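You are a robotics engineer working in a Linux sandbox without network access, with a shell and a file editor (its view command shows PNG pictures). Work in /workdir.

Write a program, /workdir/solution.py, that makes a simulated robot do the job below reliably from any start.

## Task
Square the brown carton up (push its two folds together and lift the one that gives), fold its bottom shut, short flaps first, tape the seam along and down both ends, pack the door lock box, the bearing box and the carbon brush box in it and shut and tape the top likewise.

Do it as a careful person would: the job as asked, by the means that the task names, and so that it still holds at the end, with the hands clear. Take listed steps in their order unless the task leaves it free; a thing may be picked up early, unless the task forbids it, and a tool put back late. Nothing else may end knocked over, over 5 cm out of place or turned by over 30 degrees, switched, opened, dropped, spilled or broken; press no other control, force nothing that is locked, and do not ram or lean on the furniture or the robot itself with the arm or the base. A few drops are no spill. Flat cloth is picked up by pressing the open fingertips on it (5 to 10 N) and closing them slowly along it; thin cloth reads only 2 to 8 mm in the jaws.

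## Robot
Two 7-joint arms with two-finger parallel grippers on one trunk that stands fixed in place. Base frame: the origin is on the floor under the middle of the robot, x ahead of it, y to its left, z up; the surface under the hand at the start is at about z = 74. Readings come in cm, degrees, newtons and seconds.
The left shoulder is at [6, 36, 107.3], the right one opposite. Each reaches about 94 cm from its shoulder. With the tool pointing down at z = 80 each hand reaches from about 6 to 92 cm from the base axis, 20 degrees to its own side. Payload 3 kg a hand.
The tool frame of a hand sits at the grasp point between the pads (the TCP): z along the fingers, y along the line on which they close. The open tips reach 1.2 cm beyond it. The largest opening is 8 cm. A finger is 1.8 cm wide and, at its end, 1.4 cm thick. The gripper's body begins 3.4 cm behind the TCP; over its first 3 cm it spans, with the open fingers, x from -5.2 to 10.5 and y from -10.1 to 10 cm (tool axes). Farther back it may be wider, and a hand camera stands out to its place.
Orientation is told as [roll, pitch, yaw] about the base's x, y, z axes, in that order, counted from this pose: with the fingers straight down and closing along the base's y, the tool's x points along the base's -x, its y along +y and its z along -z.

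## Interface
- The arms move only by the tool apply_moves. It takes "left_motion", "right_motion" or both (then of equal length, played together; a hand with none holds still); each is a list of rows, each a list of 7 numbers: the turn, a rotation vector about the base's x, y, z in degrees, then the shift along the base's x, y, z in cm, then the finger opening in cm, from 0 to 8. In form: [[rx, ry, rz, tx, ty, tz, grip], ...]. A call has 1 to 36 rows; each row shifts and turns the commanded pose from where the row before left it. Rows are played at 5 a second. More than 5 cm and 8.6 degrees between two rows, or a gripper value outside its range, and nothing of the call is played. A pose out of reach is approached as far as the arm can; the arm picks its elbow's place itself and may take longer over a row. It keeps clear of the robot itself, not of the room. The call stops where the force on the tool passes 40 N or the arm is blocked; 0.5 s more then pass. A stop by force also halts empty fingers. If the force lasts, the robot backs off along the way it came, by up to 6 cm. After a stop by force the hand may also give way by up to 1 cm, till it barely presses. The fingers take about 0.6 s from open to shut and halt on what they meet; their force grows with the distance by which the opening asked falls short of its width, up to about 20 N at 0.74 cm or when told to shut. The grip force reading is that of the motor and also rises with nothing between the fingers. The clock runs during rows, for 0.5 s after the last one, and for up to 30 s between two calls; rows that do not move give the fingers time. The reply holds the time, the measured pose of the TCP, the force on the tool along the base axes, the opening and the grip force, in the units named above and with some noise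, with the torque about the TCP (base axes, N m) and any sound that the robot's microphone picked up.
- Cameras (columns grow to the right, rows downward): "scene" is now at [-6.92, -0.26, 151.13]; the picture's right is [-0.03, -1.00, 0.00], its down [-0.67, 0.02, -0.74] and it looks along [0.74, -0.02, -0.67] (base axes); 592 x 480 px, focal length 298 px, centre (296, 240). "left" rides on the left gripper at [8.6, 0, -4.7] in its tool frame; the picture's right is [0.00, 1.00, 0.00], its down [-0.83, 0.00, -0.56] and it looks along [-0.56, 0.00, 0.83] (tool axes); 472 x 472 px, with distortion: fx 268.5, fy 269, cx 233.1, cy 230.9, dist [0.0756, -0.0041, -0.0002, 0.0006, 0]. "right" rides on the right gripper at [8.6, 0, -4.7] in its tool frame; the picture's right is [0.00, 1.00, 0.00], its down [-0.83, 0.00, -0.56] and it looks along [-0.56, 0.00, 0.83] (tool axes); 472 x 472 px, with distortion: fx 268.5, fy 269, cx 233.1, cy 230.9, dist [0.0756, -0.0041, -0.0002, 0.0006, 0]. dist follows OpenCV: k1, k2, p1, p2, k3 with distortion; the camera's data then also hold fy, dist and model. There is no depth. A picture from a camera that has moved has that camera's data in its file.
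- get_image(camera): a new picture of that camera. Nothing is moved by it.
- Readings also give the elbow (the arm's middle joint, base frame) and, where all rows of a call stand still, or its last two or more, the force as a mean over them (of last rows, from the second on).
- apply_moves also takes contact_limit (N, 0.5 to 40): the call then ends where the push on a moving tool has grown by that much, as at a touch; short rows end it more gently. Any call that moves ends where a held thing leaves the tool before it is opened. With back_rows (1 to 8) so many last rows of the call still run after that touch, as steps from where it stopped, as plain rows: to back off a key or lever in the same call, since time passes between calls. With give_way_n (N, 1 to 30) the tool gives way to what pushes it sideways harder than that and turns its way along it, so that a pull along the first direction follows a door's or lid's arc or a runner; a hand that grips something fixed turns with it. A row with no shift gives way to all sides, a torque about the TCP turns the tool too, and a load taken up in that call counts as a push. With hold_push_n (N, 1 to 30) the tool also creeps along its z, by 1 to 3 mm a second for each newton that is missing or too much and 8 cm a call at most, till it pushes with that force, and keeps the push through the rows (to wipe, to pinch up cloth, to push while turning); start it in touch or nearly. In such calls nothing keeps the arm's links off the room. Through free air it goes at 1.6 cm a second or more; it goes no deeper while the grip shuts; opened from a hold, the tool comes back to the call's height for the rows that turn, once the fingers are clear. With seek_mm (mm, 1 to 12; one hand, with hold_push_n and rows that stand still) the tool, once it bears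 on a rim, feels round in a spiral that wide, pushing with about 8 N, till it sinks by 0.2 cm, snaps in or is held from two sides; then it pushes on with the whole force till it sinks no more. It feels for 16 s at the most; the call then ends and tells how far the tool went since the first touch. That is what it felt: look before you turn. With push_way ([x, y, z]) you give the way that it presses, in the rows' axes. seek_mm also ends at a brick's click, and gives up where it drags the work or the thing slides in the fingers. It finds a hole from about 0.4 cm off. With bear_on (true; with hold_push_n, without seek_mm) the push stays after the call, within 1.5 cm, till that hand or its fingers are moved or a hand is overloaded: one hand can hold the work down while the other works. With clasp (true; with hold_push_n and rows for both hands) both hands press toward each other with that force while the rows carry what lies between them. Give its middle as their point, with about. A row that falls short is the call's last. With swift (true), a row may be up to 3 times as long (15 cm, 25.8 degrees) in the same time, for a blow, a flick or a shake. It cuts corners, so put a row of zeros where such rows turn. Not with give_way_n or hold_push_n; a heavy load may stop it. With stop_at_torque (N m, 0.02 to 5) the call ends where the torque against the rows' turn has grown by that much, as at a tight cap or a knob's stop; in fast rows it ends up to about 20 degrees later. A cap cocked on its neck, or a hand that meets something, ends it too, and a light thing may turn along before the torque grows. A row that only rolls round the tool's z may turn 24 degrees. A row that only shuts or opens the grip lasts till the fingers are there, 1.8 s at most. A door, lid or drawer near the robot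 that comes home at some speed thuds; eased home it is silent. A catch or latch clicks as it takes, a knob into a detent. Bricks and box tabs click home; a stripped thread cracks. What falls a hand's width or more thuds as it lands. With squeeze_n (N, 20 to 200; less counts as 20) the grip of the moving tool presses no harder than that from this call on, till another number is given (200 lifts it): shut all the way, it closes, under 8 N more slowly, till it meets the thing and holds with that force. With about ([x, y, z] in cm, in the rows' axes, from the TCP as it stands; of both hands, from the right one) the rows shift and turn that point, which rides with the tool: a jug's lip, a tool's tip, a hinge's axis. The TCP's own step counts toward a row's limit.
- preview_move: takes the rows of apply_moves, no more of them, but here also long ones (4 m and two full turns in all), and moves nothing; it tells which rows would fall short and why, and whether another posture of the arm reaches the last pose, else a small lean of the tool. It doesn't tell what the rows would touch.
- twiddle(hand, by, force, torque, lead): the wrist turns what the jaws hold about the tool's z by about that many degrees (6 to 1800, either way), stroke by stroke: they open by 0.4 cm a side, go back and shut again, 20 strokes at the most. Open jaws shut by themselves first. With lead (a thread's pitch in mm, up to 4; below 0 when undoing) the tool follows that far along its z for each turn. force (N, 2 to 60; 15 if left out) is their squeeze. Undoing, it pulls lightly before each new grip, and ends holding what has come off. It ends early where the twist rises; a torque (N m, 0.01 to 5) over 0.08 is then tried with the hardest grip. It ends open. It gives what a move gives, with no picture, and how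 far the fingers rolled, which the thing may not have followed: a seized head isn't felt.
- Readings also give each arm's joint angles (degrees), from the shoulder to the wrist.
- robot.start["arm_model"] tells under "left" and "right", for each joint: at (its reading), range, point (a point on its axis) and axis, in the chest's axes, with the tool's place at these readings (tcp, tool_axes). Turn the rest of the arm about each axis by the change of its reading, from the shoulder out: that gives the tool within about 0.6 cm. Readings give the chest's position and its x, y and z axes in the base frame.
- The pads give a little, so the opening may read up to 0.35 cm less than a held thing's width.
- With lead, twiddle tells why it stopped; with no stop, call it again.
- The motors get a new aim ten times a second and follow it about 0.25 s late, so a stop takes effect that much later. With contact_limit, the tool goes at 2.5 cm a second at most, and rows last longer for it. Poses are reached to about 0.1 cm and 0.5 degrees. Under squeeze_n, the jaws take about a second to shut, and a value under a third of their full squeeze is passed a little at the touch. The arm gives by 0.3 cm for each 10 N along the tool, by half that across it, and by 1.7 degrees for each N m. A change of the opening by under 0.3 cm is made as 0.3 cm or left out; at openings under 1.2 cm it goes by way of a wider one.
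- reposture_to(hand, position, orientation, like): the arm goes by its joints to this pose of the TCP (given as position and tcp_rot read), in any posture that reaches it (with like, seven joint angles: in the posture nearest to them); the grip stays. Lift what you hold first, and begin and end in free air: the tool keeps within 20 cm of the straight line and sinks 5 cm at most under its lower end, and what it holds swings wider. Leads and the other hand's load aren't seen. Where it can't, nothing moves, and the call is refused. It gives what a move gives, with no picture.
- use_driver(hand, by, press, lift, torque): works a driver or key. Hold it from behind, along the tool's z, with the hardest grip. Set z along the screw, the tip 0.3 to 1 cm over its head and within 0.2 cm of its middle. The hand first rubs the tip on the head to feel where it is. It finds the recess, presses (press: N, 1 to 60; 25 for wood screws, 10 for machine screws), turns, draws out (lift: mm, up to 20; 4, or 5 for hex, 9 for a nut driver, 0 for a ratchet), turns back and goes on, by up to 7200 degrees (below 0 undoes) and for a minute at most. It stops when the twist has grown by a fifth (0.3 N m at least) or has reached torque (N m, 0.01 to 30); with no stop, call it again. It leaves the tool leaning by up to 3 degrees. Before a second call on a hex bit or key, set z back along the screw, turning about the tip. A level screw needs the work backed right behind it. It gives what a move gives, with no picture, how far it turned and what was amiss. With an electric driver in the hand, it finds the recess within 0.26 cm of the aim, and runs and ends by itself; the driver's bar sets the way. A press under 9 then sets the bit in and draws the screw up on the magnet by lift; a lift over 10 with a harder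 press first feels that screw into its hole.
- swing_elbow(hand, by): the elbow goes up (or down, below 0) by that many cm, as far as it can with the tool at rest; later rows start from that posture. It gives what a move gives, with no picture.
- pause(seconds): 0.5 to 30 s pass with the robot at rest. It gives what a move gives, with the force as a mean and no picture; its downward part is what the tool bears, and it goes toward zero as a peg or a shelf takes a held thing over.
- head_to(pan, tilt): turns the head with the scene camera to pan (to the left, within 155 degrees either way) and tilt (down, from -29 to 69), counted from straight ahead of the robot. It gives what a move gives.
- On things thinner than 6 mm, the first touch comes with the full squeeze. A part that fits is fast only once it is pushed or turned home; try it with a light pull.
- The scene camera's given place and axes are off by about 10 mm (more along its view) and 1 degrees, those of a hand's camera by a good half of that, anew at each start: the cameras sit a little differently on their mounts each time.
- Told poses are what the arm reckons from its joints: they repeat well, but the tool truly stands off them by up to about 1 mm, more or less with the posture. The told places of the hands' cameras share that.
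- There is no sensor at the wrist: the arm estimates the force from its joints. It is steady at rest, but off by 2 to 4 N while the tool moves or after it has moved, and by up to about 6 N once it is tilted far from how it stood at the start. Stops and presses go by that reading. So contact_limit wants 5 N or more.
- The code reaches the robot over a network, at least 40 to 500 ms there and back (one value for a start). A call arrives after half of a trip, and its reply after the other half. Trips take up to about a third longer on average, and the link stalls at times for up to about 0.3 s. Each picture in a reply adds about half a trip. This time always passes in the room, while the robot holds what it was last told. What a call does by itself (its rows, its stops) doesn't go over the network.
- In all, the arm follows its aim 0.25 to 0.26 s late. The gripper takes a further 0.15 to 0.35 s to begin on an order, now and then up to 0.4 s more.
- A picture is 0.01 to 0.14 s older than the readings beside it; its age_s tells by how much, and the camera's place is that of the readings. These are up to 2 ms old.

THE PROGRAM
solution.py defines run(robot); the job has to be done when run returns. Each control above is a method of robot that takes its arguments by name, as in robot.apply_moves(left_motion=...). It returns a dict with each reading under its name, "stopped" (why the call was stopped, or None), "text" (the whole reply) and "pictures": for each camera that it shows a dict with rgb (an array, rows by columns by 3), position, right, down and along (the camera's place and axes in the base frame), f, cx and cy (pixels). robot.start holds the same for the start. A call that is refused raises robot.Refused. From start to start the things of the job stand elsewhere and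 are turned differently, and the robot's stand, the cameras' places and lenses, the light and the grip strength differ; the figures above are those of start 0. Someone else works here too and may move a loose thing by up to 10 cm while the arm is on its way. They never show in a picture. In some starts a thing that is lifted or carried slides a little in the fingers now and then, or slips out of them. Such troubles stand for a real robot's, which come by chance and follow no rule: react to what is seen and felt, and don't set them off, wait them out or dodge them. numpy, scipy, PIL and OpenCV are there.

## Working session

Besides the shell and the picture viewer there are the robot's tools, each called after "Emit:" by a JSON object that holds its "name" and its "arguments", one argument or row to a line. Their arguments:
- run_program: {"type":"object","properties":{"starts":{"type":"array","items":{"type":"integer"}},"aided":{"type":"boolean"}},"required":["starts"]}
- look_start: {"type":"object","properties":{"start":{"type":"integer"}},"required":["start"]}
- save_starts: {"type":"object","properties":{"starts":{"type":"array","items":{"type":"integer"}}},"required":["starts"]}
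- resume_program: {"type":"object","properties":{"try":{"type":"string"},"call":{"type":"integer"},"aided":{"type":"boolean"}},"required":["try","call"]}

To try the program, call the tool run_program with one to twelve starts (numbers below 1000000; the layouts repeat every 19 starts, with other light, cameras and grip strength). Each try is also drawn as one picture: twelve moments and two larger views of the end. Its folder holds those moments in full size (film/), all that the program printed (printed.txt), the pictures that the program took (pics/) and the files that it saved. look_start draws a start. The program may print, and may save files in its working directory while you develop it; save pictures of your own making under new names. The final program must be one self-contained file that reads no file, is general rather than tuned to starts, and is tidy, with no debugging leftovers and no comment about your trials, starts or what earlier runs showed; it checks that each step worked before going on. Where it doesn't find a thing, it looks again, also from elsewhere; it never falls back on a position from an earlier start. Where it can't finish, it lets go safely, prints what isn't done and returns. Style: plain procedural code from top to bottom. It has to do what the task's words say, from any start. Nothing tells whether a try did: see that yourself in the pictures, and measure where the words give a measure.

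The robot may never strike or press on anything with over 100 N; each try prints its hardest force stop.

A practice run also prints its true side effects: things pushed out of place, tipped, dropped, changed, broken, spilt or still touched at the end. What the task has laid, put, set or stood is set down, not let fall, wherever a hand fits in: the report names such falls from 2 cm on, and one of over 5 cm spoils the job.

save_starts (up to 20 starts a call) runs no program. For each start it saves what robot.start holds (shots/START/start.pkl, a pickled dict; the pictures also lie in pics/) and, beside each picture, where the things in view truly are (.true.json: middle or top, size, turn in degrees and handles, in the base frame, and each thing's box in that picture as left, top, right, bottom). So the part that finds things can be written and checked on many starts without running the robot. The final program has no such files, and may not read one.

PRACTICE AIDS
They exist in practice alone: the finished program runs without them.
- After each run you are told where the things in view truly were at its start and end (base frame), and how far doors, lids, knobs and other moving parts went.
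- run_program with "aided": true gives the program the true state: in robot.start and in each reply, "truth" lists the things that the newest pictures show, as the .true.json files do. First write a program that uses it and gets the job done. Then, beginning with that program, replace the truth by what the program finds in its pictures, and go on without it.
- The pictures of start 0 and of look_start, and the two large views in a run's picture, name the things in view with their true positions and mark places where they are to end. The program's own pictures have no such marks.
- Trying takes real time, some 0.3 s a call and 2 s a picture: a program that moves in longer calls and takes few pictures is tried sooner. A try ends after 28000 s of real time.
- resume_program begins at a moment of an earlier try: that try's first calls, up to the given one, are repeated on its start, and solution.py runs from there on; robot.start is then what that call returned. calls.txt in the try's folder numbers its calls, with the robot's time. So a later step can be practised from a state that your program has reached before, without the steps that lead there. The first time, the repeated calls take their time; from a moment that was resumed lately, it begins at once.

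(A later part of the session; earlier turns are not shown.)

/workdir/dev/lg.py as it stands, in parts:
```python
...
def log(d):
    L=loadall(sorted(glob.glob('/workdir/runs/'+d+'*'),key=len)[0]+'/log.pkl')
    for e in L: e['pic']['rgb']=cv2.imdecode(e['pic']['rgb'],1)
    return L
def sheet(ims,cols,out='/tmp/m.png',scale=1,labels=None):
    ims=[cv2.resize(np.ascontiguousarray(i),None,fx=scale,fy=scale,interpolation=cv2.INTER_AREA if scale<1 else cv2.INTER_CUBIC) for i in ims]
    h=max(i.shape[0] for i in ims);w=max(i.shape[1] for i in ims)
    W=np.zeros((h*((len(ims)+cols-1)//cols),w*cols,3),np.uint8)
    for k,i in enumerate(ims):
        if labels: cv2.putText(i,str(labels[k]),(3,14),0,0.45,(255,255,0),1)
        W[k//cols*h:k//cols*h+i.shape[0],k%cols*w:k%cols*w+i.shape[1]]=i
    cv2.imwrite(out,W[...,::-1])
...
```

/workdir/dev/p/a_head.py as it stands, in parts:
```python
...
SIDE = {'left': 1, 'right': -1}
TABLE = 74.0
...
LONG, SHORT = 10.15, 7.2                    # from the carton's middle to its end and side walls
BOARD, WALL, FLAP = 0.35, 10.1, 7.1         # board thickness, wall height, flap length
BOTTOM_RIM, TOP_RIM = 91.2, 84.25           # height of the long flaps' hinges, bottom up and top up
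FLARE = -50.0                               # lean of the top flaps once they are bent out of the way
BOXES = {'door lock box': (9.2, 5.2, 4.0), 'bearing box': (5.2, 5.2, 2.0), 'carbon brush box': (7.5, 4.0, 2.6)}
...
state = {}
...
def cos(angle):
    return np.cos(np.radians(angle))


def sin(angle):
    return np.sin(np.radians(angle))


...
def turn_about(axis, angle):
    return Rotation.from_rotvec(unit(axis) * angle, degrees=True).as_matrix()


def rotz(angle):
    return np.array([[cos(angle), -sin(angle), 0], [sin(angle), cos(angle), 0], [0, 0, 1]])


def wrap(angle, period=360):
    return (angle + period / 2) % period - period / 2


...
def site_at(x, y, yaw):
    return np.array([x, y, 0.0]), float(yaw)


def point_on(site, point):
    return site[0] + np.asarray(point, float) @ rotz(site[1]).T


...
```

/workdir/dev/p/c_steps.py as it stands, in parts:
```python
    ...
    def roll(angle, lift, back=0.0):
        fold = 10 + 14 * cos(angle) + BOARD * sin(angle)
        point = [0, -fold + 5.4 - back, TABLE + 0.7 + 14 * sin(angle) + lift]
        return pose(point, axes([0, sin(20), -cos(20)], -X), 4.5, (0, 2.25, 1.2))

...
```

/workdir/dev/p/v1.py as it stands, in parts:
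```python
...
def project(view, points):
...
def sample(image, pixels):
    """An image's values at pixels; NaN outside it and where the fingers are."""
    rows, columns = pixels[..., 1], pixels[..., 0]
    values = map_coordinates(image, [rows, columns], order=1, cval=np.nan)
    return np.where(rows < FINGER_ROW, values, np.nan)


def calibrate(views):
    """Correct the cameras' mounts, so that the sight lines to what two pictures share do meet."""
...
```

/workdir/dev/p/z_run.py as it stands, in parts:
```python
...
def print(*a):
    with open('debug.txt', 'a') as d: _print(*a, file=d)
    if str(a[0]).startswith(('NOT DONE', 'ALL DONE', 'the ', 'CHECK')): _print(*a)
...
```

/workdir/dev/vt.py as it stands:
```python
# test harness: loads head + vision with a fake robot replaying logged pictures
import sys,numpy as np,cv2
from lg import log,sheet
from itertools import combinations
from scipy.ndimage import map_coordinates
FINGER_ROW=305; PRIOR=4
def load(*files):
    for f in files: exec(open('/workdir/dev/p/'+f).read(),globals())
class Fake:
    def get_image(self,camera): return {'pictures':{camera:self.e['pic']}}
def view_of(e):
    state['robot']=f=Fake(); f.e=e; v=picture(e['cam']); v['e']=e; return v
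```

```bash
cd /workdir/dev; cat >> p/v1.py <<'E'


def table_tint(views):
    """The tint of the bare table, which is paler than the carton that covers part of it."""
    points = np.array([[x, y, TABLE] for x in range(66, 89, 2) for y in range(-64, 23, 2)], float)
    tints = np.concatenate([np.column_stack([sample(layer, project(view, points)) for layer in np.moveaxis(view['tint'], 2, 0)])
                            for view in views])
    tints = tints[np.isfinite(tints[:, 0])]
    low, high = np.percentile(tints.sum(axis=1), [15, 35])
    return np.median(tints[(tints.sum(axis=1) >= low) & (tints.sum(axis=1) <= high)], axis=0)


def likeness(view, colour):
    """How far each pixel's tint has gone from the table's toward a colour, from 0 to 1."""
    (a, b), spread = COLOURS[colour]
    tint = view['tint'] - state['table tint'][view['hand']]
    along, across = tint @ [a, b] / (a * a + b * b), np.abs(tint @ [-b, a]) / (a * a + b * b)
    like = np.clip(along, 0, 1) * np.clip(3 - 2 * across / (spread * np.maximum(along, 1)), 0, 1)
    if colour == 'brown':
        return like
    # The other things are convex and bear white labels, which are filled in.
    blobs = cv2.morphologyEx((like > 0.5).astype(np.uint8), cv2.MORPH_CLOSE, np.ones((5, 5), np.uint8))
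    filled = np.zeros(like.shape, np.float32)
    for contour in cv2.findContours(blobs, cv2.RETR_EXTERNAL, cv2.CHAIN_APPROX_SIMPLE)[0]:
        cv2.fillConvexPoly(filled, cv2.convexHull(contour), 1)
    return filled


# ---------------------------------------------------------------- shapes, as arrays of four-cornered faces

def block(low, high):
    corners = np.array([[x, y, z] for x in (low[0], high[0]) for y in (low[1], high[1]) for z in (low[2], high[2])], float)
    return corners[[[0, 1, 3, 2], [4, 5, 7, 6], [0, 1, 5, 4], [2, 3, 7, 6], [0, 2, 6, 4], [1, 3, 7, 5]]]


def box_shape(size):
    return block([-size[0] / 2, -size[1] / 2, TABLE], [size[0] / 2, size[1] / 2, TABLE + size[2]])


def gun_shape():
    """Its red parts: the handle and the hub of the roll."""
    rim = [[HUB[0] + 3.8 * cos(angle), HUB[1] + 3.8 * sin(angle), HUB[2]] for angle in range(0, 361, 20)]
    hub = [[HUB, *rim[i:i + 3]] for i in range(0, 18, 2)]
    return np.concatenate([block([-12, -1.1, TABLE + 1.4], [0.2, 1.1, TABLE + 4.4]), hub])


def flat_shape():
    return block([-12.15, -24, TABLE], [12.15, 10, TABLE + 1.1])


def carton_shape(rim, short, long, turn=np.eye(3), skew=0.0):
    """The squared carton with its length along x, its upper flaps leaning inward by these angles, then turned."""
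    faces = []
    for out, half, breadth, hinge, lean in ((X, LONG, SHORT, rim - BOARD, short), (Y, SHORT, LONG, rim, long)):
        for side in (out, -out):
            foot, knee = side * (half + BOARD / 2) + Z * TABLE, side * (half + BOARD / 2) + Z * hinge
            tip = knee + (Z * cos(lean) - side * sin(lean)) * FLAP + side * BOARD / 2 * (cos(lean) - 1) + Z * BOARD / 2 * sin(lean)
            wide, narrow = np.cross(Z, side) * (breadth + BOARD / 2), np.cross(Z, side) * (breadth - 0.2)
            faces += [[foot - wide, foot + wide, knee + wide, knee - wide], [knee - narrow, knee + narrow, tip + narrow, tip - narrow]]
    if rim < BOTTOM_RIM:
        faces.append([[a * LONG, b * SHORT, TABLE + BOARD] for a, b in ((1, 1), (1, -1), (-1, -1), (-1, 1))])
    faces = np.array(faces) - Z * (rim - WALL / 2)
    faces[..., 0] += faces[..., 1] * sin(skew)
    faces = faces @ turn.T
    return faces + Z * (TABLE - faces[..., 2].min())


def edge_points(faces, count=10):
    shares = (np.arange(count)[:, None] + 0.5) / count
    return faces[:, :, None] + shares * (np.roll(faces, -1, axis=1) - faces)[:, :, None]


def cover(view, faces, zoom=1):
    """The pixels that faces hide."""
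    mask = np.zeros(np.array(view['tint'].shape[:2]) * zoom, np.uint8)
    for face in project(view, np.concatenate([faces[:, :, None], edge_points(faces)], axis=2)):
        cv2.fillPoly(mask, [np.round(face.reshape(-1, 2) * zoom * 8).astype(np.int32)], 1, shift=3)
    return mask


def outline(view, faces):
    """Which edge points lie on the outline in a picture, its outward normals there and their shares of its length."""
    pixels = project(view, edge_points(faces))
    steps = np.gradient(pixels, axis=2).reshape(-1, 2)
    pixels, lengths = pixels.reshape(-1, 2), np.linalg.norm(steps, axis=1) + 1e-6
    normals = steps[:, ::-1] * [1, -1] / lengths[:, None]
    mask = cover(view, faces, 3)
    ahead, behind = (map_coordinates(mask, (3 * (pixels + way * normals)).T[::-1], order=0, mode='nearest') for way in (1.2, -1.2))
    chosen = np.flatnonzero(ahead != behind)
    return chosen, (normals * (1.0 - 2 * ahead[:, None]))[chosen], lengths[chosen]


def contrast(like, pixels, normals, reach):
    return sample(like, pixels - reach * normals) - sample(like, pixels + reach * normals)


def search(views, likes, shape, guess, shift, spin):
    """The best of a grid of sites around a guess."""
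    offsets = np.arange(-shift, shift + 0.1, 1.0)
    shifts = np.array([[x, y, 0] for x in offsets for y in offsets])
    blurred = [cv2.GaussianBlur(like.astype(np.float32), (0, 0), 1.5) for like in likes]
    step = np.degrees(1.5 / np.abs(shape[..., :2]).max())
    best = -np.inf, guess
    for yaw in guess[1] + step * np.arange(-round(spin / step), round(spin / step) + 1):
        faces, scores = point_on((guess[0], yaw), shape), 0
        for view, like in zip(views, blurred):
            chosen, normals, lengths = outline(view, faces)
            if len(chosen):
                picks = np.searchsorted(np.cumsum(lengths), np.linspace(0.01, 0.99, 60) * lengths.sum())
                pixels = project(view, edge_points(faces).reshape(-1, 3)[chosen[picks]] + shifts[:, None])
                scores = scores + np.nansum(contrast(like, pixels, normals[picks], 4), axis=1)
        if np.max(scores) > best[0]:
            best = np.max(scores), (guess[0] + shifts[np.argmax(scores)], yaw)
    return best[1]


def locate(views, colour, shape_of, guess, shift, spin, slack=()):
    """Fit a shape's outline to the pictures, within a shift and a spin of a guess.

    The shape may give in further ways, each by about its slack. Gives the site, the share of the outline
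    that is borne out and the amounts by which the shape gave.
    """
    likes = [likeness(view, colour) for view in views]
    site = search(views, likes, shape_of(*np.zeros(len(slack))), guess, shift, spin)
    fit = np.r_[site[0][:2], site[1], np.zeros(len(slack))]

    def faces_at(fit):
        return point_on(site_at(*fit[:3]), shape_of(*fit[3:]))

    for reach in (8, 6, 4, 3, 3):
        marks, borne, whole = [], 0, 1e-6
        for view, like in zip(views, likes):
            chosen, normals, lengths = outline(view, faces_at(fit))
            pixels = project(view, edge_points(faces_at(fit)).reshape(-1, 3)[chosen])
            profiles = sample(like, pixels[:, None] + np.arange(-reach, reach + 1)[:, None] * normals[:, None])
            drops = profiles[:, 0] - profiles[:, -1]
            good = np.isfinite(profiles).all(axis=1) & (drops > 0.4)
            offsets = (profiles[good] - profiles[good, -1:]).sum(axis=1) / drops[good] - reach - 0.5
            marks.append((view, chosen[good], normals[good], pixels[good] + offsets[:, None] * normals[good],
                          np.sqrt(lengths[good] / 10) * drops[good]))
            borne += lengths[good][np.abs(offsets) < 2].sum()
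            whole += np.where(np.isfinite(drops), lengths, 0.5 * lengths).sum()

        def misses(trial, start=fit):
            points = edge_points(faces_at(trial)).reshape(-1, 3)
            return np.concatenate([weights * ((project(view, points[chosen]) - pixels) * normals).sum(axis=1)
                                   for view, chosen, normals, pixels, weights in marks]
                                  + [0.1 * (trial - start)[:3], trial[3:] / slack])

        fit = least_squares(misses, fit, loss='cauchy', f_scale=reach / 4, max_nfev=12).x
    return site_at(*fit[:3]), borne / whole, fit[3:]
E
cat >> vt.py <<'E'
import pickle
HUB=(7.2,2.8,79.3)
COLOURS={'brown':((0.165,0.18),0.4),'door lock box':((-0.25,-0.42),0.45),'bearing box':((0.14,0.85),0.17),'carbon brush box':((0.7,-0.02),0.22),'gun':((0.9,-0.02),0.22)}
_C={}
def setup(d):
    L=log(d); V=[view_of(e) for e in L if e['tag']=='survey' and e['cam']!='scene']
    try: M=pickle.load(open('/workdir/dev/mounts.pkl','rb'))
    except Exception: M={}
    if d not in M: calibrate(V); M[d]=state['mount']; pickle.dump(M,open('/workdir/dev/mounts.pkl','wb'))
    state['mount']=M[d]; state['table tint']={h:table_tint([v for v in V if v['hand']==h]) for h in SIDE}
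    return L,V
def draw(v,faces,like=None):
    im=v['rgb'].copy() if like is None else np.dstack([(like*200).astype(np.uint8)]*3)
    im=cv2.resize(im,None,fx=2,fy=2,interpolation=cv2.INTER_CUBIC)
    c,n,l=outline(v,faces)
    for p in project(v,edge_points(faces).reshape(-1,3)[c]): cv2.circle(im,tuple(np.round(p*2+0.5).astype(int).tolist()),1,(0,255,0),-1)
    return im
def as_box(t): return site_at(*t['centre'][:2], t['yaw'])
def as_gun(t): return (np.array([*t['handles'][0][:2], 0]) + rotz(t['yaw']) @ X * 5.8, t['yaw'])
def as_flat(t): return site_at(*t['centre'][:2], t['yaw'] + 90)
def err(s,t,p=360): return np.r_[(s[0]-t[0])[:2],wrap(s[1]-t[1],p)]
RUNS=['038_start%d'%s for s in (0,6,27,23,31,36)]
E
cat > t3.py <<'E'
import vt,time; from vt import *
vt.load('a_head.py','v1.py'); globals().update(vars(vt)); np.set_printoptions(precision=2,suppress=True,linewidth=170)
ims=[]
for d in RUNS:
    L,V=setup(d); T={}
    for e in L:
        if e['tag']=='survey': T.update(e['truth'])
    print(d,state['table tint'])
    left=[v for v in V if v['hand']=='left']; right=[v for v in V if v['hand']=='right']
    t=time.time(); s,q,_=locate(V[4:],'brown',flat_shape,site_at(72,-15,0),17,48); print('  flat',err(s,as_flat(T['brown carton'])),'%.2f %.1fs'%(q,time.time()-t))
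    t=time.time(); s,q,_=locate(right,'gun',gun_shape,site_at(76,-55,10),19,55); print('  gun',err(s,as_gun(T['red tape gun'])),'%.2f %.1fs'%(q,time.time()-t))
    for n in BOXES:
        t=time.time(); s,q,_=locate(left,n,lambda:box_shape(BOXES[n]),site_at(73,14,0),26,90); print('  ',n,err(s,as_box(T[n]),90 if 'bear' in n else 180),'%.2f %.1fs'%(q,time.time()-t))
    if d in RUNS[:3]:
        ims+=[left[3]['rgb']]+[np.dstack([(likeness(left[3],n)*255).astype(np.uint8) for n in ('carbon brush box','bearing box','door lock box')])]+[right[3]['rgb'],np.dstack([(likeness(right[3],n)*255).astype(np.uint8) for n in ('gun','brown','brown')])]
sheet([i[:320] for i in ims],4,scale=0.9)
E
python3 t3.py
```

```text
038_start0 {'left': array([0.07, 0.17], dtype=float32), 'right': array([0.06, 0.17], dtype=float32)}
  flat [0.17 0.09 0.19] 0.89 0.9s
  gun [ 0.18 -0.13 -0.31] 0.84 0.7s
   door lock box [0.04 0.06 0.44] 0.94 0.8s
   bearing box [0.17 0.15 0.38] 0.97 0.5s
   carbon brush box [ 0.27  0.2  -0.28] 0.99 0.6s
038_start6 {'left': array([0.01, 0.1 ], dtype=float32), 'right': array([-0.01,  0.09], dtype=float32)}
  flat [-0.05  0.06 -0.2 ] 0.83 0.9s
  gun [ 0.3  -0.09  0.52] 0.69 0.8s
   door lock box [-0.16  0.1   0.06] 0.98 0.8s
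   bearing box [-0.12  0.07 -1.25] 0.88 0.5s
   carbon brush box [-0.08  0.22  0.27] 0.94 0.7s
038_start27 {'left': array([0.04, 0.16], dtype=float32), 'right': array([0.02, 0.14], dtype=float32)}
  flat [-0.21  0.19  1.59] 0.68 0.9s
  gun [ 0.61  0.06 -0.75] 0.79 0.7s
   door lock box [ 0.4  -0.1   0.33] 0.90 0.8s
   bearing box [ 0.14 -0.09 -0.06] 0.97 0.5s
   carbon brush box [ 0.27  0.02 -0.29] 0.95 0.6s
038_start23 {'left': array([0.06, 0.12], dtype=float32), 'right': array([0.06, 0.13], dtype=float32)}
  flat [0.2  0.35 0.02] 0.66 0.8s
  gun [ 0.28  1.04 -0.58] 0.71 0.7s
   door lock box [-0.23 -0.24 -1.02] 0.91 0.7s
   bearing box [ 0.02  0.31 -1.03] 0.84 0.5s
   carbon brush box [ 0.31 -0.03 -0.43] 0.86 0.6s
038_start31 {'left': array([-0.05,  0.14], dtype=float32), 'right': array([0.03, 0.17], dtype=float32)}
  flat [0.14 0.06 0.07] 0.74 0.8s
  gun [0.84 0.35 0.16] 0.73 0.6s
   door lock box [-0.18 -0.01  0.26] 0.99 0.7s
   bearing box [-0.16 -0.12  1.78] 0.89 0.5s
   carbon brush box [-0.22 -0.13  0.1 ] 0.73 0.6s
038_start36 {'left': array([0.  , 0.12], dtype=float32), 'right': array([-0.06,  0.09], dtype=float32)}
  flat [-0.09 -0.35 -0.38] 0.85 0.8s
  gun [ 0.38  0.35 -0.02] 0.79 0.6s
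   door lock box [ 0.2  -0.11  0.05] 0.96 0.7s
   bearing box [ 0.13  0.08 -0.6 ] 0.87 0.5s
   carbon brush box [ 0.01 -0.09  0.06] 0.95 0.6s
```

View /tmp/m.png

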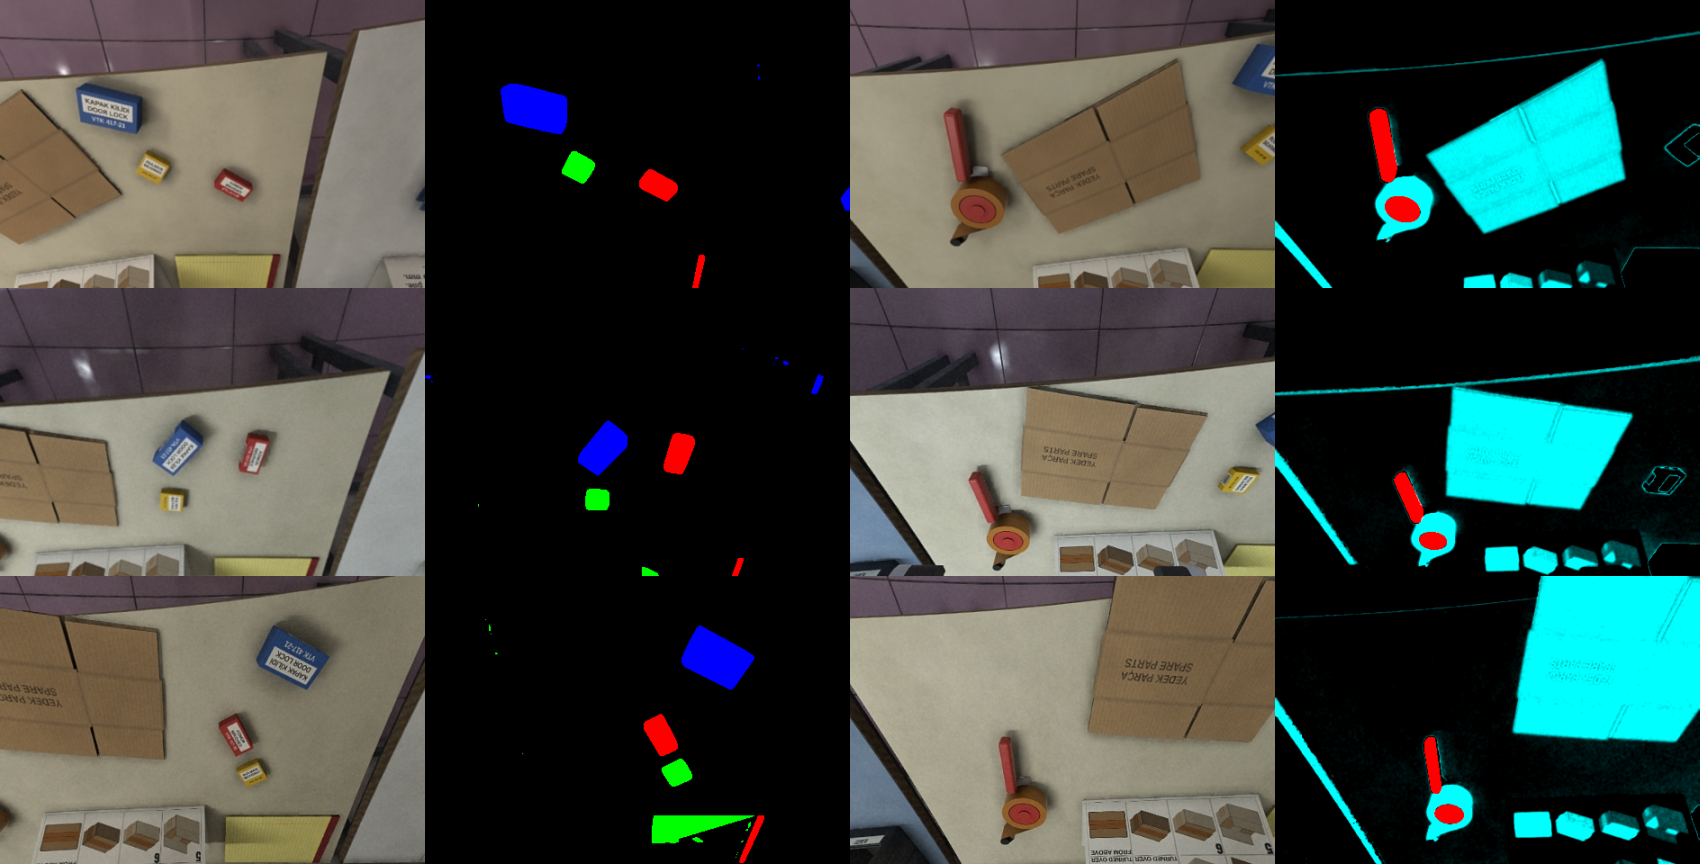

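```bash
cd /workdir/dev; cat >> vt.py <<'E'
def carton_truth(T,shape):
    P=lambda k:np.array(T[k]['centre'])
    if 'brown carton' in T and 'back wall' in T: c=(P('brown carton')+P('back wall'))/2
    elif 'left wall' in T and 'right wall' in T: c=(P('left wall')+P('right wall'))/2
    else: return None
    if shape=='on end': d=P('brown carton')-P('back wall'); yaw=np.degrees(np.arctan2(d[1],d[0]))
    else: yaw=T['brown carton']['yaw'] if 'brown carton' in T else T['inside']['yaw']
    return site_at(c[0],c[1],wrap(yaw,90))
def form(shape,rim,lean):
    A=rotz(90); I=np.eye(3)
    return {'lying':(BOTTOM_RIM,0,0,turn_about(Y,-90)@A),'open':(rim,lean,lean,A),'short up':(rim,8,lean,A),'short in':(rim,88,lean,A),'spun':(rim,88,lean,I),
      'roof':(rim,88,38,I),'shut':(rim,90,90,I),'on end':(TOP_RIM,0,0,turn_about(Y,-90)),'upright':(rim,0,0,I),'long out':(rim,0,FLARE,I),'long out spun':(rim,0,FLARE,A)}[shape]
def groups(L):
    out=[];prev=None
    for e in L:
        if e['tag']=='carton':
            if prev is not None and prev['tag']=='carton' and prev['reply']['time']==e['reply']['time']: out[-1].append(e)
            else: out.append([e])
        prev=e
    return out
E
cat > t4.py <<'E'
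import vt,time; from vt import *
vt.load('a_head.py','v1.py'); globals().update(vars(vt)); np.set_printoptions(precision=2,suppress=True,linewidth=170)
ims=[];R={}
for d in RUNS:
    L,V=setup(d)
    if 'raw' in sys.argv: state['mount']={h:np.zeros(6) for h in SIDE}
    for g in groups(L):
        T={}
        for e in g: T.update(e['truth'])
        e=g[0]; vs=[view_of(x) for x in g if x['cam']!='scene']; rim,sh,lo,turn=form(e['shape'],e['rim'],e['lean'])
        f=lambda a,b,k:carton_shape(rim,sh+a,lo+b,turn,k)
        s,q,x=locate(vs,'brown',f,e['guess'],7,15,(8,8,3)); t=carton_truth(T,e['shape'])
        R.setdefault((e['shape'],round(e['rim']),e['lean'],len(vs)),[]).append(np.r_[err(s,t) if t else [np.nan]*3,q,x])
        if d==RUNS[0]: ims+=[draw(v,point_on(s,f(*x)))[100:620,200:750] for v in vs[-1:]]
for k,v in R.items():
    v=np.array(v); print('%-28s'%(k,),'mean',np.nanmean(v,0),'sd',np.nanstd(v,0)[:3],'minq %.2f'%v[:,3].min())
sheet(ims,6,scale=0.58)
E
time python3 t4.py
```

```text
('lying', 0, 0, 2)           mean [ 0.05  0.48  0.22  0.75  1.47 -0.02  4.6 ] sd [0.06 0.48 0.65] minq 0.60
('open', 91, 0, 2)           mean [ 0.18  0.19  0.14  0.72  2.26  3.12 -0.16] sd [0.06 0.15 0.34] minq 0.63
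('short in', 91, 0, 2)       mean [  0.22   0.13   0.16   0.79 -13.56   3.28   0.67] sd [0.07 0.24 0.5 ] minq 0.64
('spun', 91, 0, 2)           mean [ 0.2   0.11 -1.12  0.75 -0.    1.91  1.42] sd [0.08 0.18 2.14] minq 0.56
('roof', 91, 0, 2)           mean [ 0.16  0.24  0.64  0.84 -0.    8.66  3.12] sd [0.09 0.22 0.37] minq 0.70
('shut', 91, 0, 1)           mean [-0.13  0.29  0.2   0.66 -0.   -0.61  2.95] sd [0.18 0.23 0.35] minq 0.57
('shut', 91, 0, 2)           mean [ 0.17  0.09 -0.58  0.84  0.   -3.28  1.89] sd [0.09 0.16 1.9 ] minq 0.64
('on end', 0, 0, 2)          mean [0.15 0.47 0.07 0.68 0.96 1.91 0.11] sd [0.08 0.21 0.26] minq 0.62
('upright', 84, 0, 2)        mean [ 0.14  0.06 -0.49  0.83  2.34  2.53 -3.34] sd [0.06 0.12 0.97] minq 0.74
('long out', 84, 0, 2)       mean [ 0.16  0.18 -0.33  0.88  2.73  0.84 -2.85] sd [0.06 0.21 0.38] minq 0.72
('long out spun', 84, 0, 2)  mean [-0.18  0.11  0.22  0.82  1.64  4.13 -1.61] sd [0.29 0.12 0.6 ] minq 0.71
('open', 84, -50.0, 2)       mean [-0.07  0.13 -0.05  0.84  0.94  3.45 -2.68] sd [0.22 0.13 0.46] minq 0.69
('short up', 84, -50.0, 2)   mean [-0.18  0.17  0.36  0.81  1.77  4.23 -0.73] sd [0.27 0.11 0.93] minq 0.67
('short in', 84, -50.0, 2)   mean [-0.25  0.12 -0.64  0.86  0.    5.22 -2.78] sd [0.28 0.14 0.36] minq 0.79
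('spun', 84, -50.0, 2)       mean [ 0.14  0.29 -0.34  0.85 -0.    3.49 -3.05] sd [0.03 0.18 0.23] minq 0.66
('spun', 84, 0, 2)           mean [ 0.16  0.18 -0.26  0.78  0.    8.47 -3.14] sd [0.11 0.21 1.88] minq 0.58
('roof', 84, 0, 2)           mean [ 0.06 -0.01 -0.4   0.79  0.   -0.24 -3.91] sd [0.09 0.21 0.6 ] minq 0.63
('shut', 84, 0, 1)           mean [-0.09  0.35  0.09  0.69  0.   -0.18 -2.25] sd [0.17 0.18 0.27] minq 0.62
('shut', 84, 0, 2)           mean [ 0.07  0.22  0.09  0.95 -0.   -5.68 -2.09] sd [0.04 0.09 0.36] minq 0.91
real	0m16.365s
user	0m16.329s
sys	0m0.252s
```

View /tmp/m.png

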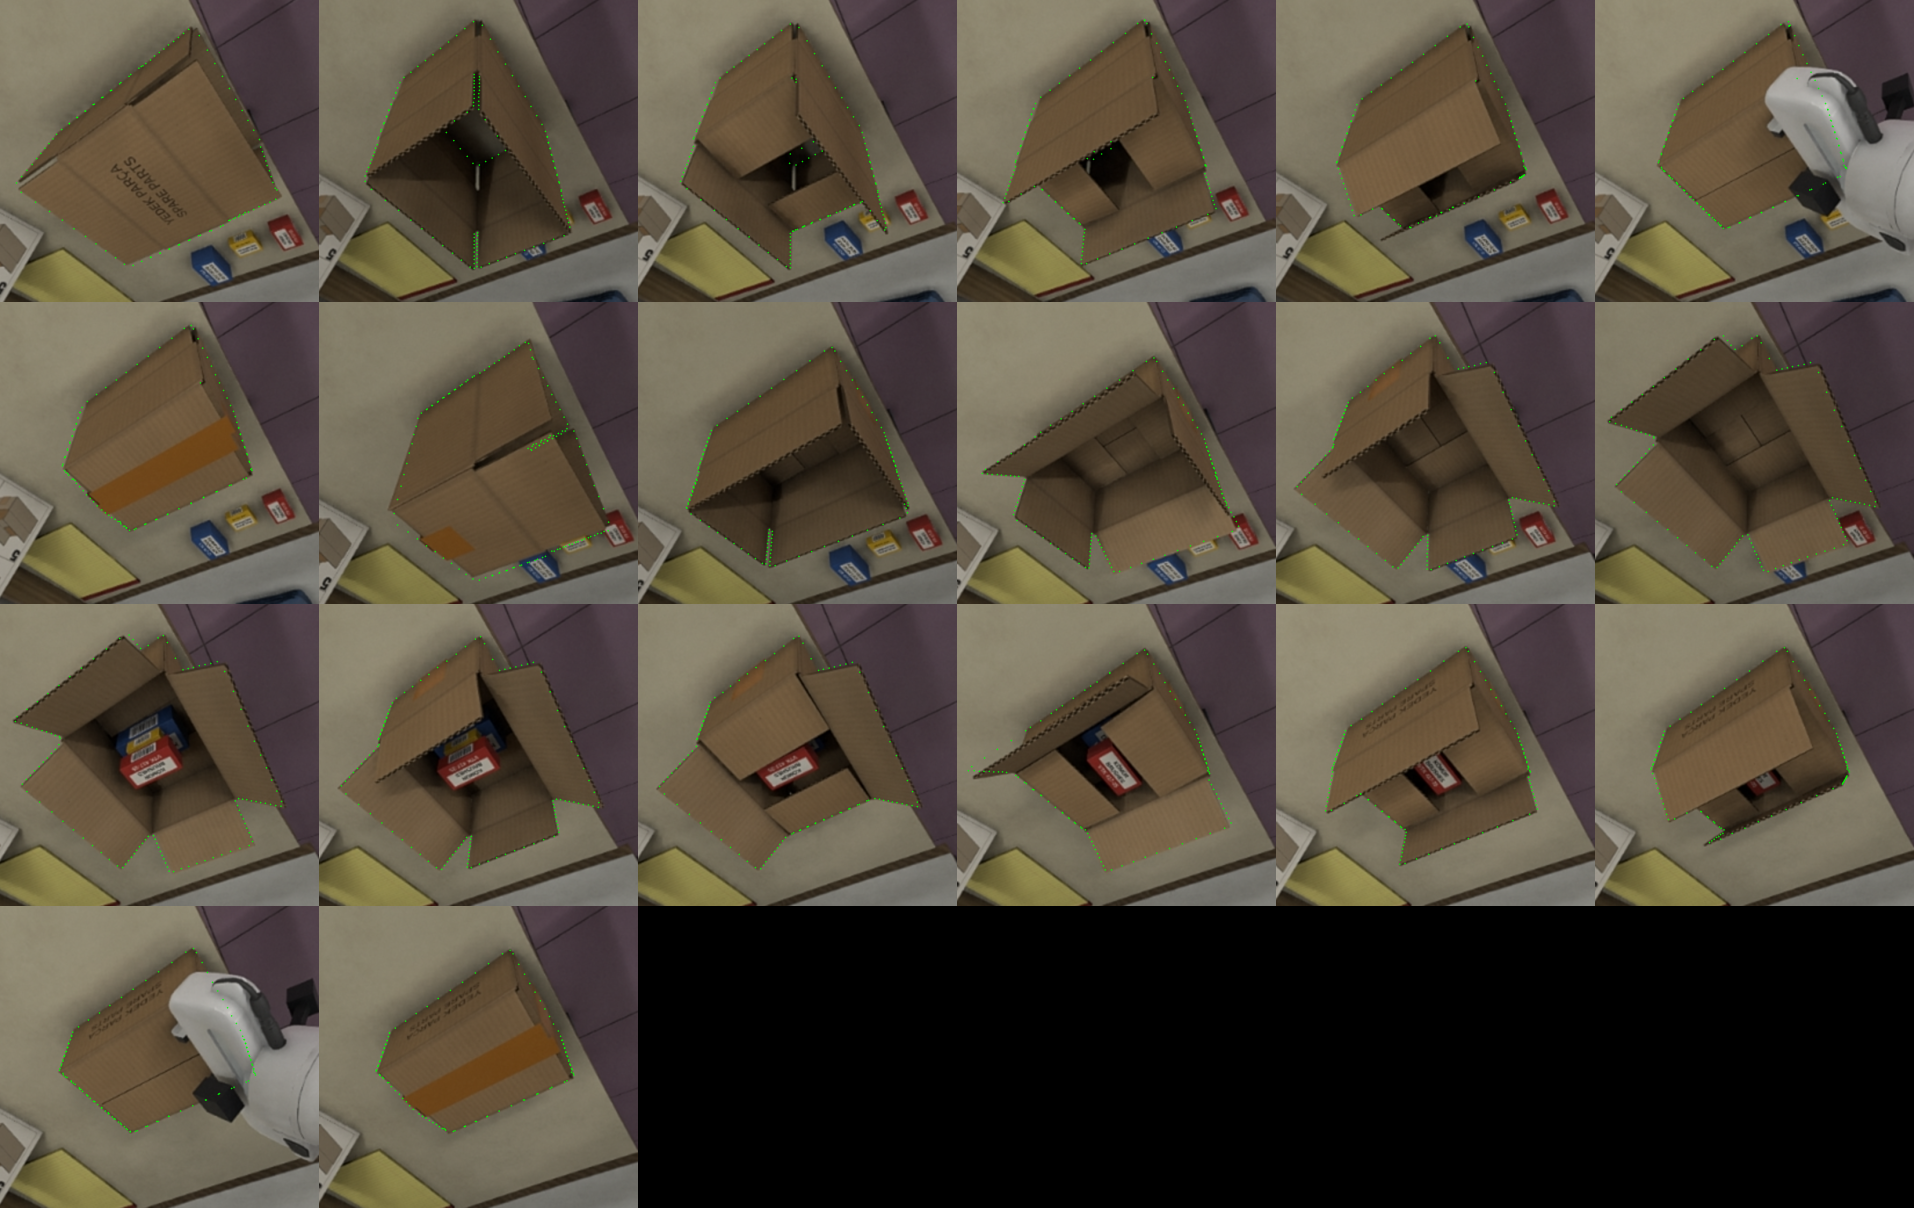

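```bash
cd /workdir/dev; python3 - <<'E'
s=open('p/v1.py').read()
a=s.index("def carton_shape"); b=s.index("def edge_points")
s=s[:a]+'''def carton_shape(rim, leans, turn, skew):
    """The squared carton, turned from having its length along x. Its upper flaps lean inward, short ones first."""
    faces = [[[a * LONG, b * SHORT, TABLE] for a, b in ((1, 1), (1, -1), (-1, -1), (-1, 1))]]
    walls = [(side, LONG, SHORT, rim - BOARD) for side in (X, -X)] + [(side, SHORT, LONG, rim) for side in (Y, -Y)]
    for (side, half, breadth, hinge), lean in zip(walls, leans):
        foot, along = side * (half + BOARD / 2) + Z * TABLE, np.cross(Z, side) * (breadth + BOARD / 2)
        knee = foot + Z * (hinge - TABLE)
        tip = side * half + Z * hinge + turn_about(along, -lean) @ (Z * FLAP + side * BOARD / 2)
        faces += [[foot - along, foot + along, knee + along, knee - along],
                  [knee - along, knee + along, tip + 0.98 * along, tip - 0.98 * along]]
    faces = (np.array(faces) - Z * (rim - WALL / 2)) @ turn.T
    leaning = int(turn[2, 2] < 0.5)
    faces[..., leaning] += faces[..., leaning + 1] * sin(skew)
    return faces + Z * (TABLE - faces[..., 2].min())


'''+s[b:]
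s=s.replace('''    low, high = np.percentile(tints.sum(axis=1), [15, 35])
    return np.median(tints[(tints.sum(axis=1) >= low) & (tints.sum(axis=1) <= high)], axis=0)
''','''    tint = np.percentile(tints, 25, axis=0)
    for _ in range(3):
        tint = np.median(tints[np.linalg.norm(tints - tint, axis=1) < 0.08], axis=0)
    return tint
''')
open('p/v1.py','w').write(s)
s=open('t4.py').read()
s=s.replace("f=lambda a,b,k:carton_shape(rim,sh+a,lo+b,turn,k)","f=lambda *x:carton_shape(rim,np.array([sh,sh,lo,lo])+x[:4],turn,x[4])").replace("(8,8,3)","(8,8,8,8,3)")
s=s.replace("print('%-28s'%(k,),'mean',np.nanmean(v,0),","print('%-28s'%(k,),'mean',np.nanmean(v,0)[:4],np.round(np.nanmean(v,0)[4:]).astype(int),")
open('t4.py','w').write(s)
E
python3 t4.py raw | cut -c1-140 | head -8;  python3 t4.py
```

```text
('lying', 0, 0, 2)           mean [ 0.65  0.56 -0.32  0.62] [ 1  1  6  2 -3] sd [0.41 0.45 0.51] minq 0.45
('open', 91, 0, 2)           mean [ 0.62  0.21 -0.98  0.7 ] [ 2  3  0  1 -1] sd [0.33 0.24 2.58] minq 0.56
('short in', 91, 0, 2)       mean [ 0.65  0.19 -1.93  0.7 ] [ 0  0  0  3 -2] sd [0.33 0.28 2.04] minq 0.54
('spun', 91, 0, 2)           mean [ 0.42  0.27 -0.81  0.69] [0 0 3 2 1] sd [0.41 0.31 2.31] minq 0.44
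('roof', 91, 0, 2)           mean [ 0.24  0.29 -0.88  0.72] [-2 -1 13  5 -1] sd [0.79 0.33 2.45] minq 0.50
('shut', 91, 0, 1)           mean [0.23 0.12 0.17 0.68] [-1  0  3  2  4] sd [0.55 0.43 0.26] minq 0.66
('shut', 91, 0, 2)           mean [ 0.13  0.19 -0.2   0.72] [-1  0 -7  1 -1] sd [0.8  0.28 1.66] minq 0.54
('on end', 0, 0, 2)          mean [ 0.25  0.04 -0.15  0.65] [ 5  8  4  5 -2] sd [0.59 0.29 0.29] minq 0.48
('lying', 0, 0, 2)           mean [-0.19  0.42  0.19  0.71] [ 4  6 12  3 -4] sd [0.26 0.07 0.59] minq 0.61
('open', 91, 0, 2)           mean [0.21 0.08 0.38 0.84] [2 3 1 4 0] sd [0.1  0.25 1.92] minq 0.77
('short in', 91, 0, 2)       mean [0.23 0.19 0.01 0.83] [0 0 1 4 0] sd [0.07 0.21 0.9 ] minq 0.72
('spun', 91, 0, 2)           mean [ 0.13  0.09 -0.59  0.77] [0 0 2 2 2] sd [0.1  0.32 1.66] minq 0.59
('roof', 91, 0, 2)           mean [0.14 0.21 0.13 0.85] [-1 -1  9  4  3] sd [0.11 0.19 0.45] minq 0.67
('shut', 91, 0, 1)           mean [-0.18  0.22  0.25  0.67] [0 0 3 2 3] sd [0.18 0.23 0.44] minq 0.62
('shut', 91, 0, 2)           mean [ 0.19  0.06 -0.8   0.84] [-2  0 -4  0  2] sd [0.08 0.14 1.62] minq 0.66
('on end', 0, 0, 2)          mean [-0.13  0.07 -0.99  0.75] [ 5 12  7 14 -2] sd [0.13 0.22 0.7 ] minq 0.58
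('upright', 84, 0, 2)        mean [0.16 0.28 0.77 0.83] [ 3  1  4  1 -2] sd [0.08 0.21 0.73] minq 0.71
('long out', 84, 0, 2)       mean [ 0.19  0.16 -0.26  0.82] [ 3  1 -1  1 -3] sd [0.07 0.24 0.37] minq 0.68
('long out spun', 84, 0, 2)  mean [-0.2   0.12  2.4   0.75] [2 1 4 0 3] sd [0.31 0.15 1.6 ] minq 0.67
('open', 84, -50.0, 2)       mean [-0.03  0.21  2.47  0.75] [ 2  0  2 -2  3] sd [0.24 0.24 0.49] minq 0.64
('short up', 84, -50.0, 2)   mean [-0.21  0.13  0.69  0.76] [1 2 4 0 1] sd [0.27 0.14 0.98] minq 0.69
('short in', 84, -50.0, 2)   mean [-0.1   0.08  1.23  0.8 ] [ 0  0  3 -1  2] sd [0.23 0.14 1.3 ] minq 0.70
('spun', 84, -50.0, 2)       mean [ 0.08  0.27 -0.32  0.8 ] [ 0  0 -1  4 -3] sd [0.03 0.19 0.22] minq 0.68
('spun', 84, 0, 2)           mean [ 0.08  0.31 -0.29  0.77] [ 0  0 10  7 -3] sd [0.09 0.25 1.32] minq 0.65
('roof', 84, 0, 2)           mean [ 0.1   0.17 -0.15  0.78] [ 0  0  1 -2 -3] sd [0.11 0.33 0.4 ] minq 0.62
('shut', 84, 0, 1)           mean [-0.14  0.31 -0.07  0.69] [-1  0  3  2 -2] sd [0.17 0.17 0.23] minq 0.67
('shut', 84, 0, 2)           mean [0.07 0.22 0.17 0.94] [-4  0 -3 -5 -2] sd [0.1  0.09 0.43] minq 0.90
```

```bash
cd /workdir/dev; cat > t5.py <<'E'
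import vt,time; from vt import *
vt.load('a_head.py','v1.py'); globals().update(vars(vt)); np.set_printoptions(precision=2,suppress=True,linewidth=170)
ims=[];lab=[]
for d in RUNS:
    L,V=setup(d)
    for g in groups(L):
        T={}
        for e in g: T.update(e['truth'])
        e=g[0]; vs=[view_of(x) for x in g if x['cam']!='scene']; rim,sh,lo,turn=form(e['shape'],e['rim'],e['lean'])
        f=lambda *x:carton_shape(rim,np.array([sh,sh,lo,lo])+x[:4],turn,x[4])
        s,q,x=locate(vs,'brown',f,e['guess'],7,15,(8,8,8,8,3)); t=carton_truth(T,e['shape'])
        if t and (q<0.62 or abs(err(s,t)[2])>3.2) and len(ims)<12 and len(vs)>1:
            print(d,e['shape'],err(s,t),q,x)
            for v in vs: ims+=[draw(v,point_on(s,f(*x)),likeness(v,'brown'))[100:620,200:750]]; lab.append(d+e['shape'])
sheet(ims,4,scale=0.8,labels=lab)
E
python3 t5.py
```

```text
038_start27 long out spun [-0.05  0.12  4.87] 0.6901790037464474 [ 1.04 -0.83  3.61  1.92  5.47]
038_start23 lying [-0.72  0.44 -0.94] 0.6080849142166764 [ 1.71  9.81 27.08  0.54 -1.53]
038_start23 open [ 0.25 -0.41 -3.35] 0.7718292497885898 [ 1.68  9.29  1.3   6.86 -3.18]
038_start23 spun [ 0.26 -0.39 -2.48] 0.5911779973842799 [ 0.   -0.   -0.4   9.28 -0.32]
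038_start23 shut [ 0.31 -0.05 -4.27] 0.6598073456339504 [ 0.   -0.    1.74  3.88 -1.26]
038_start23 on end [-0.15  0.42 -0.99] 0.5768094069960604 [ 1.38 15.58 13.17 16.46  1.51]
```

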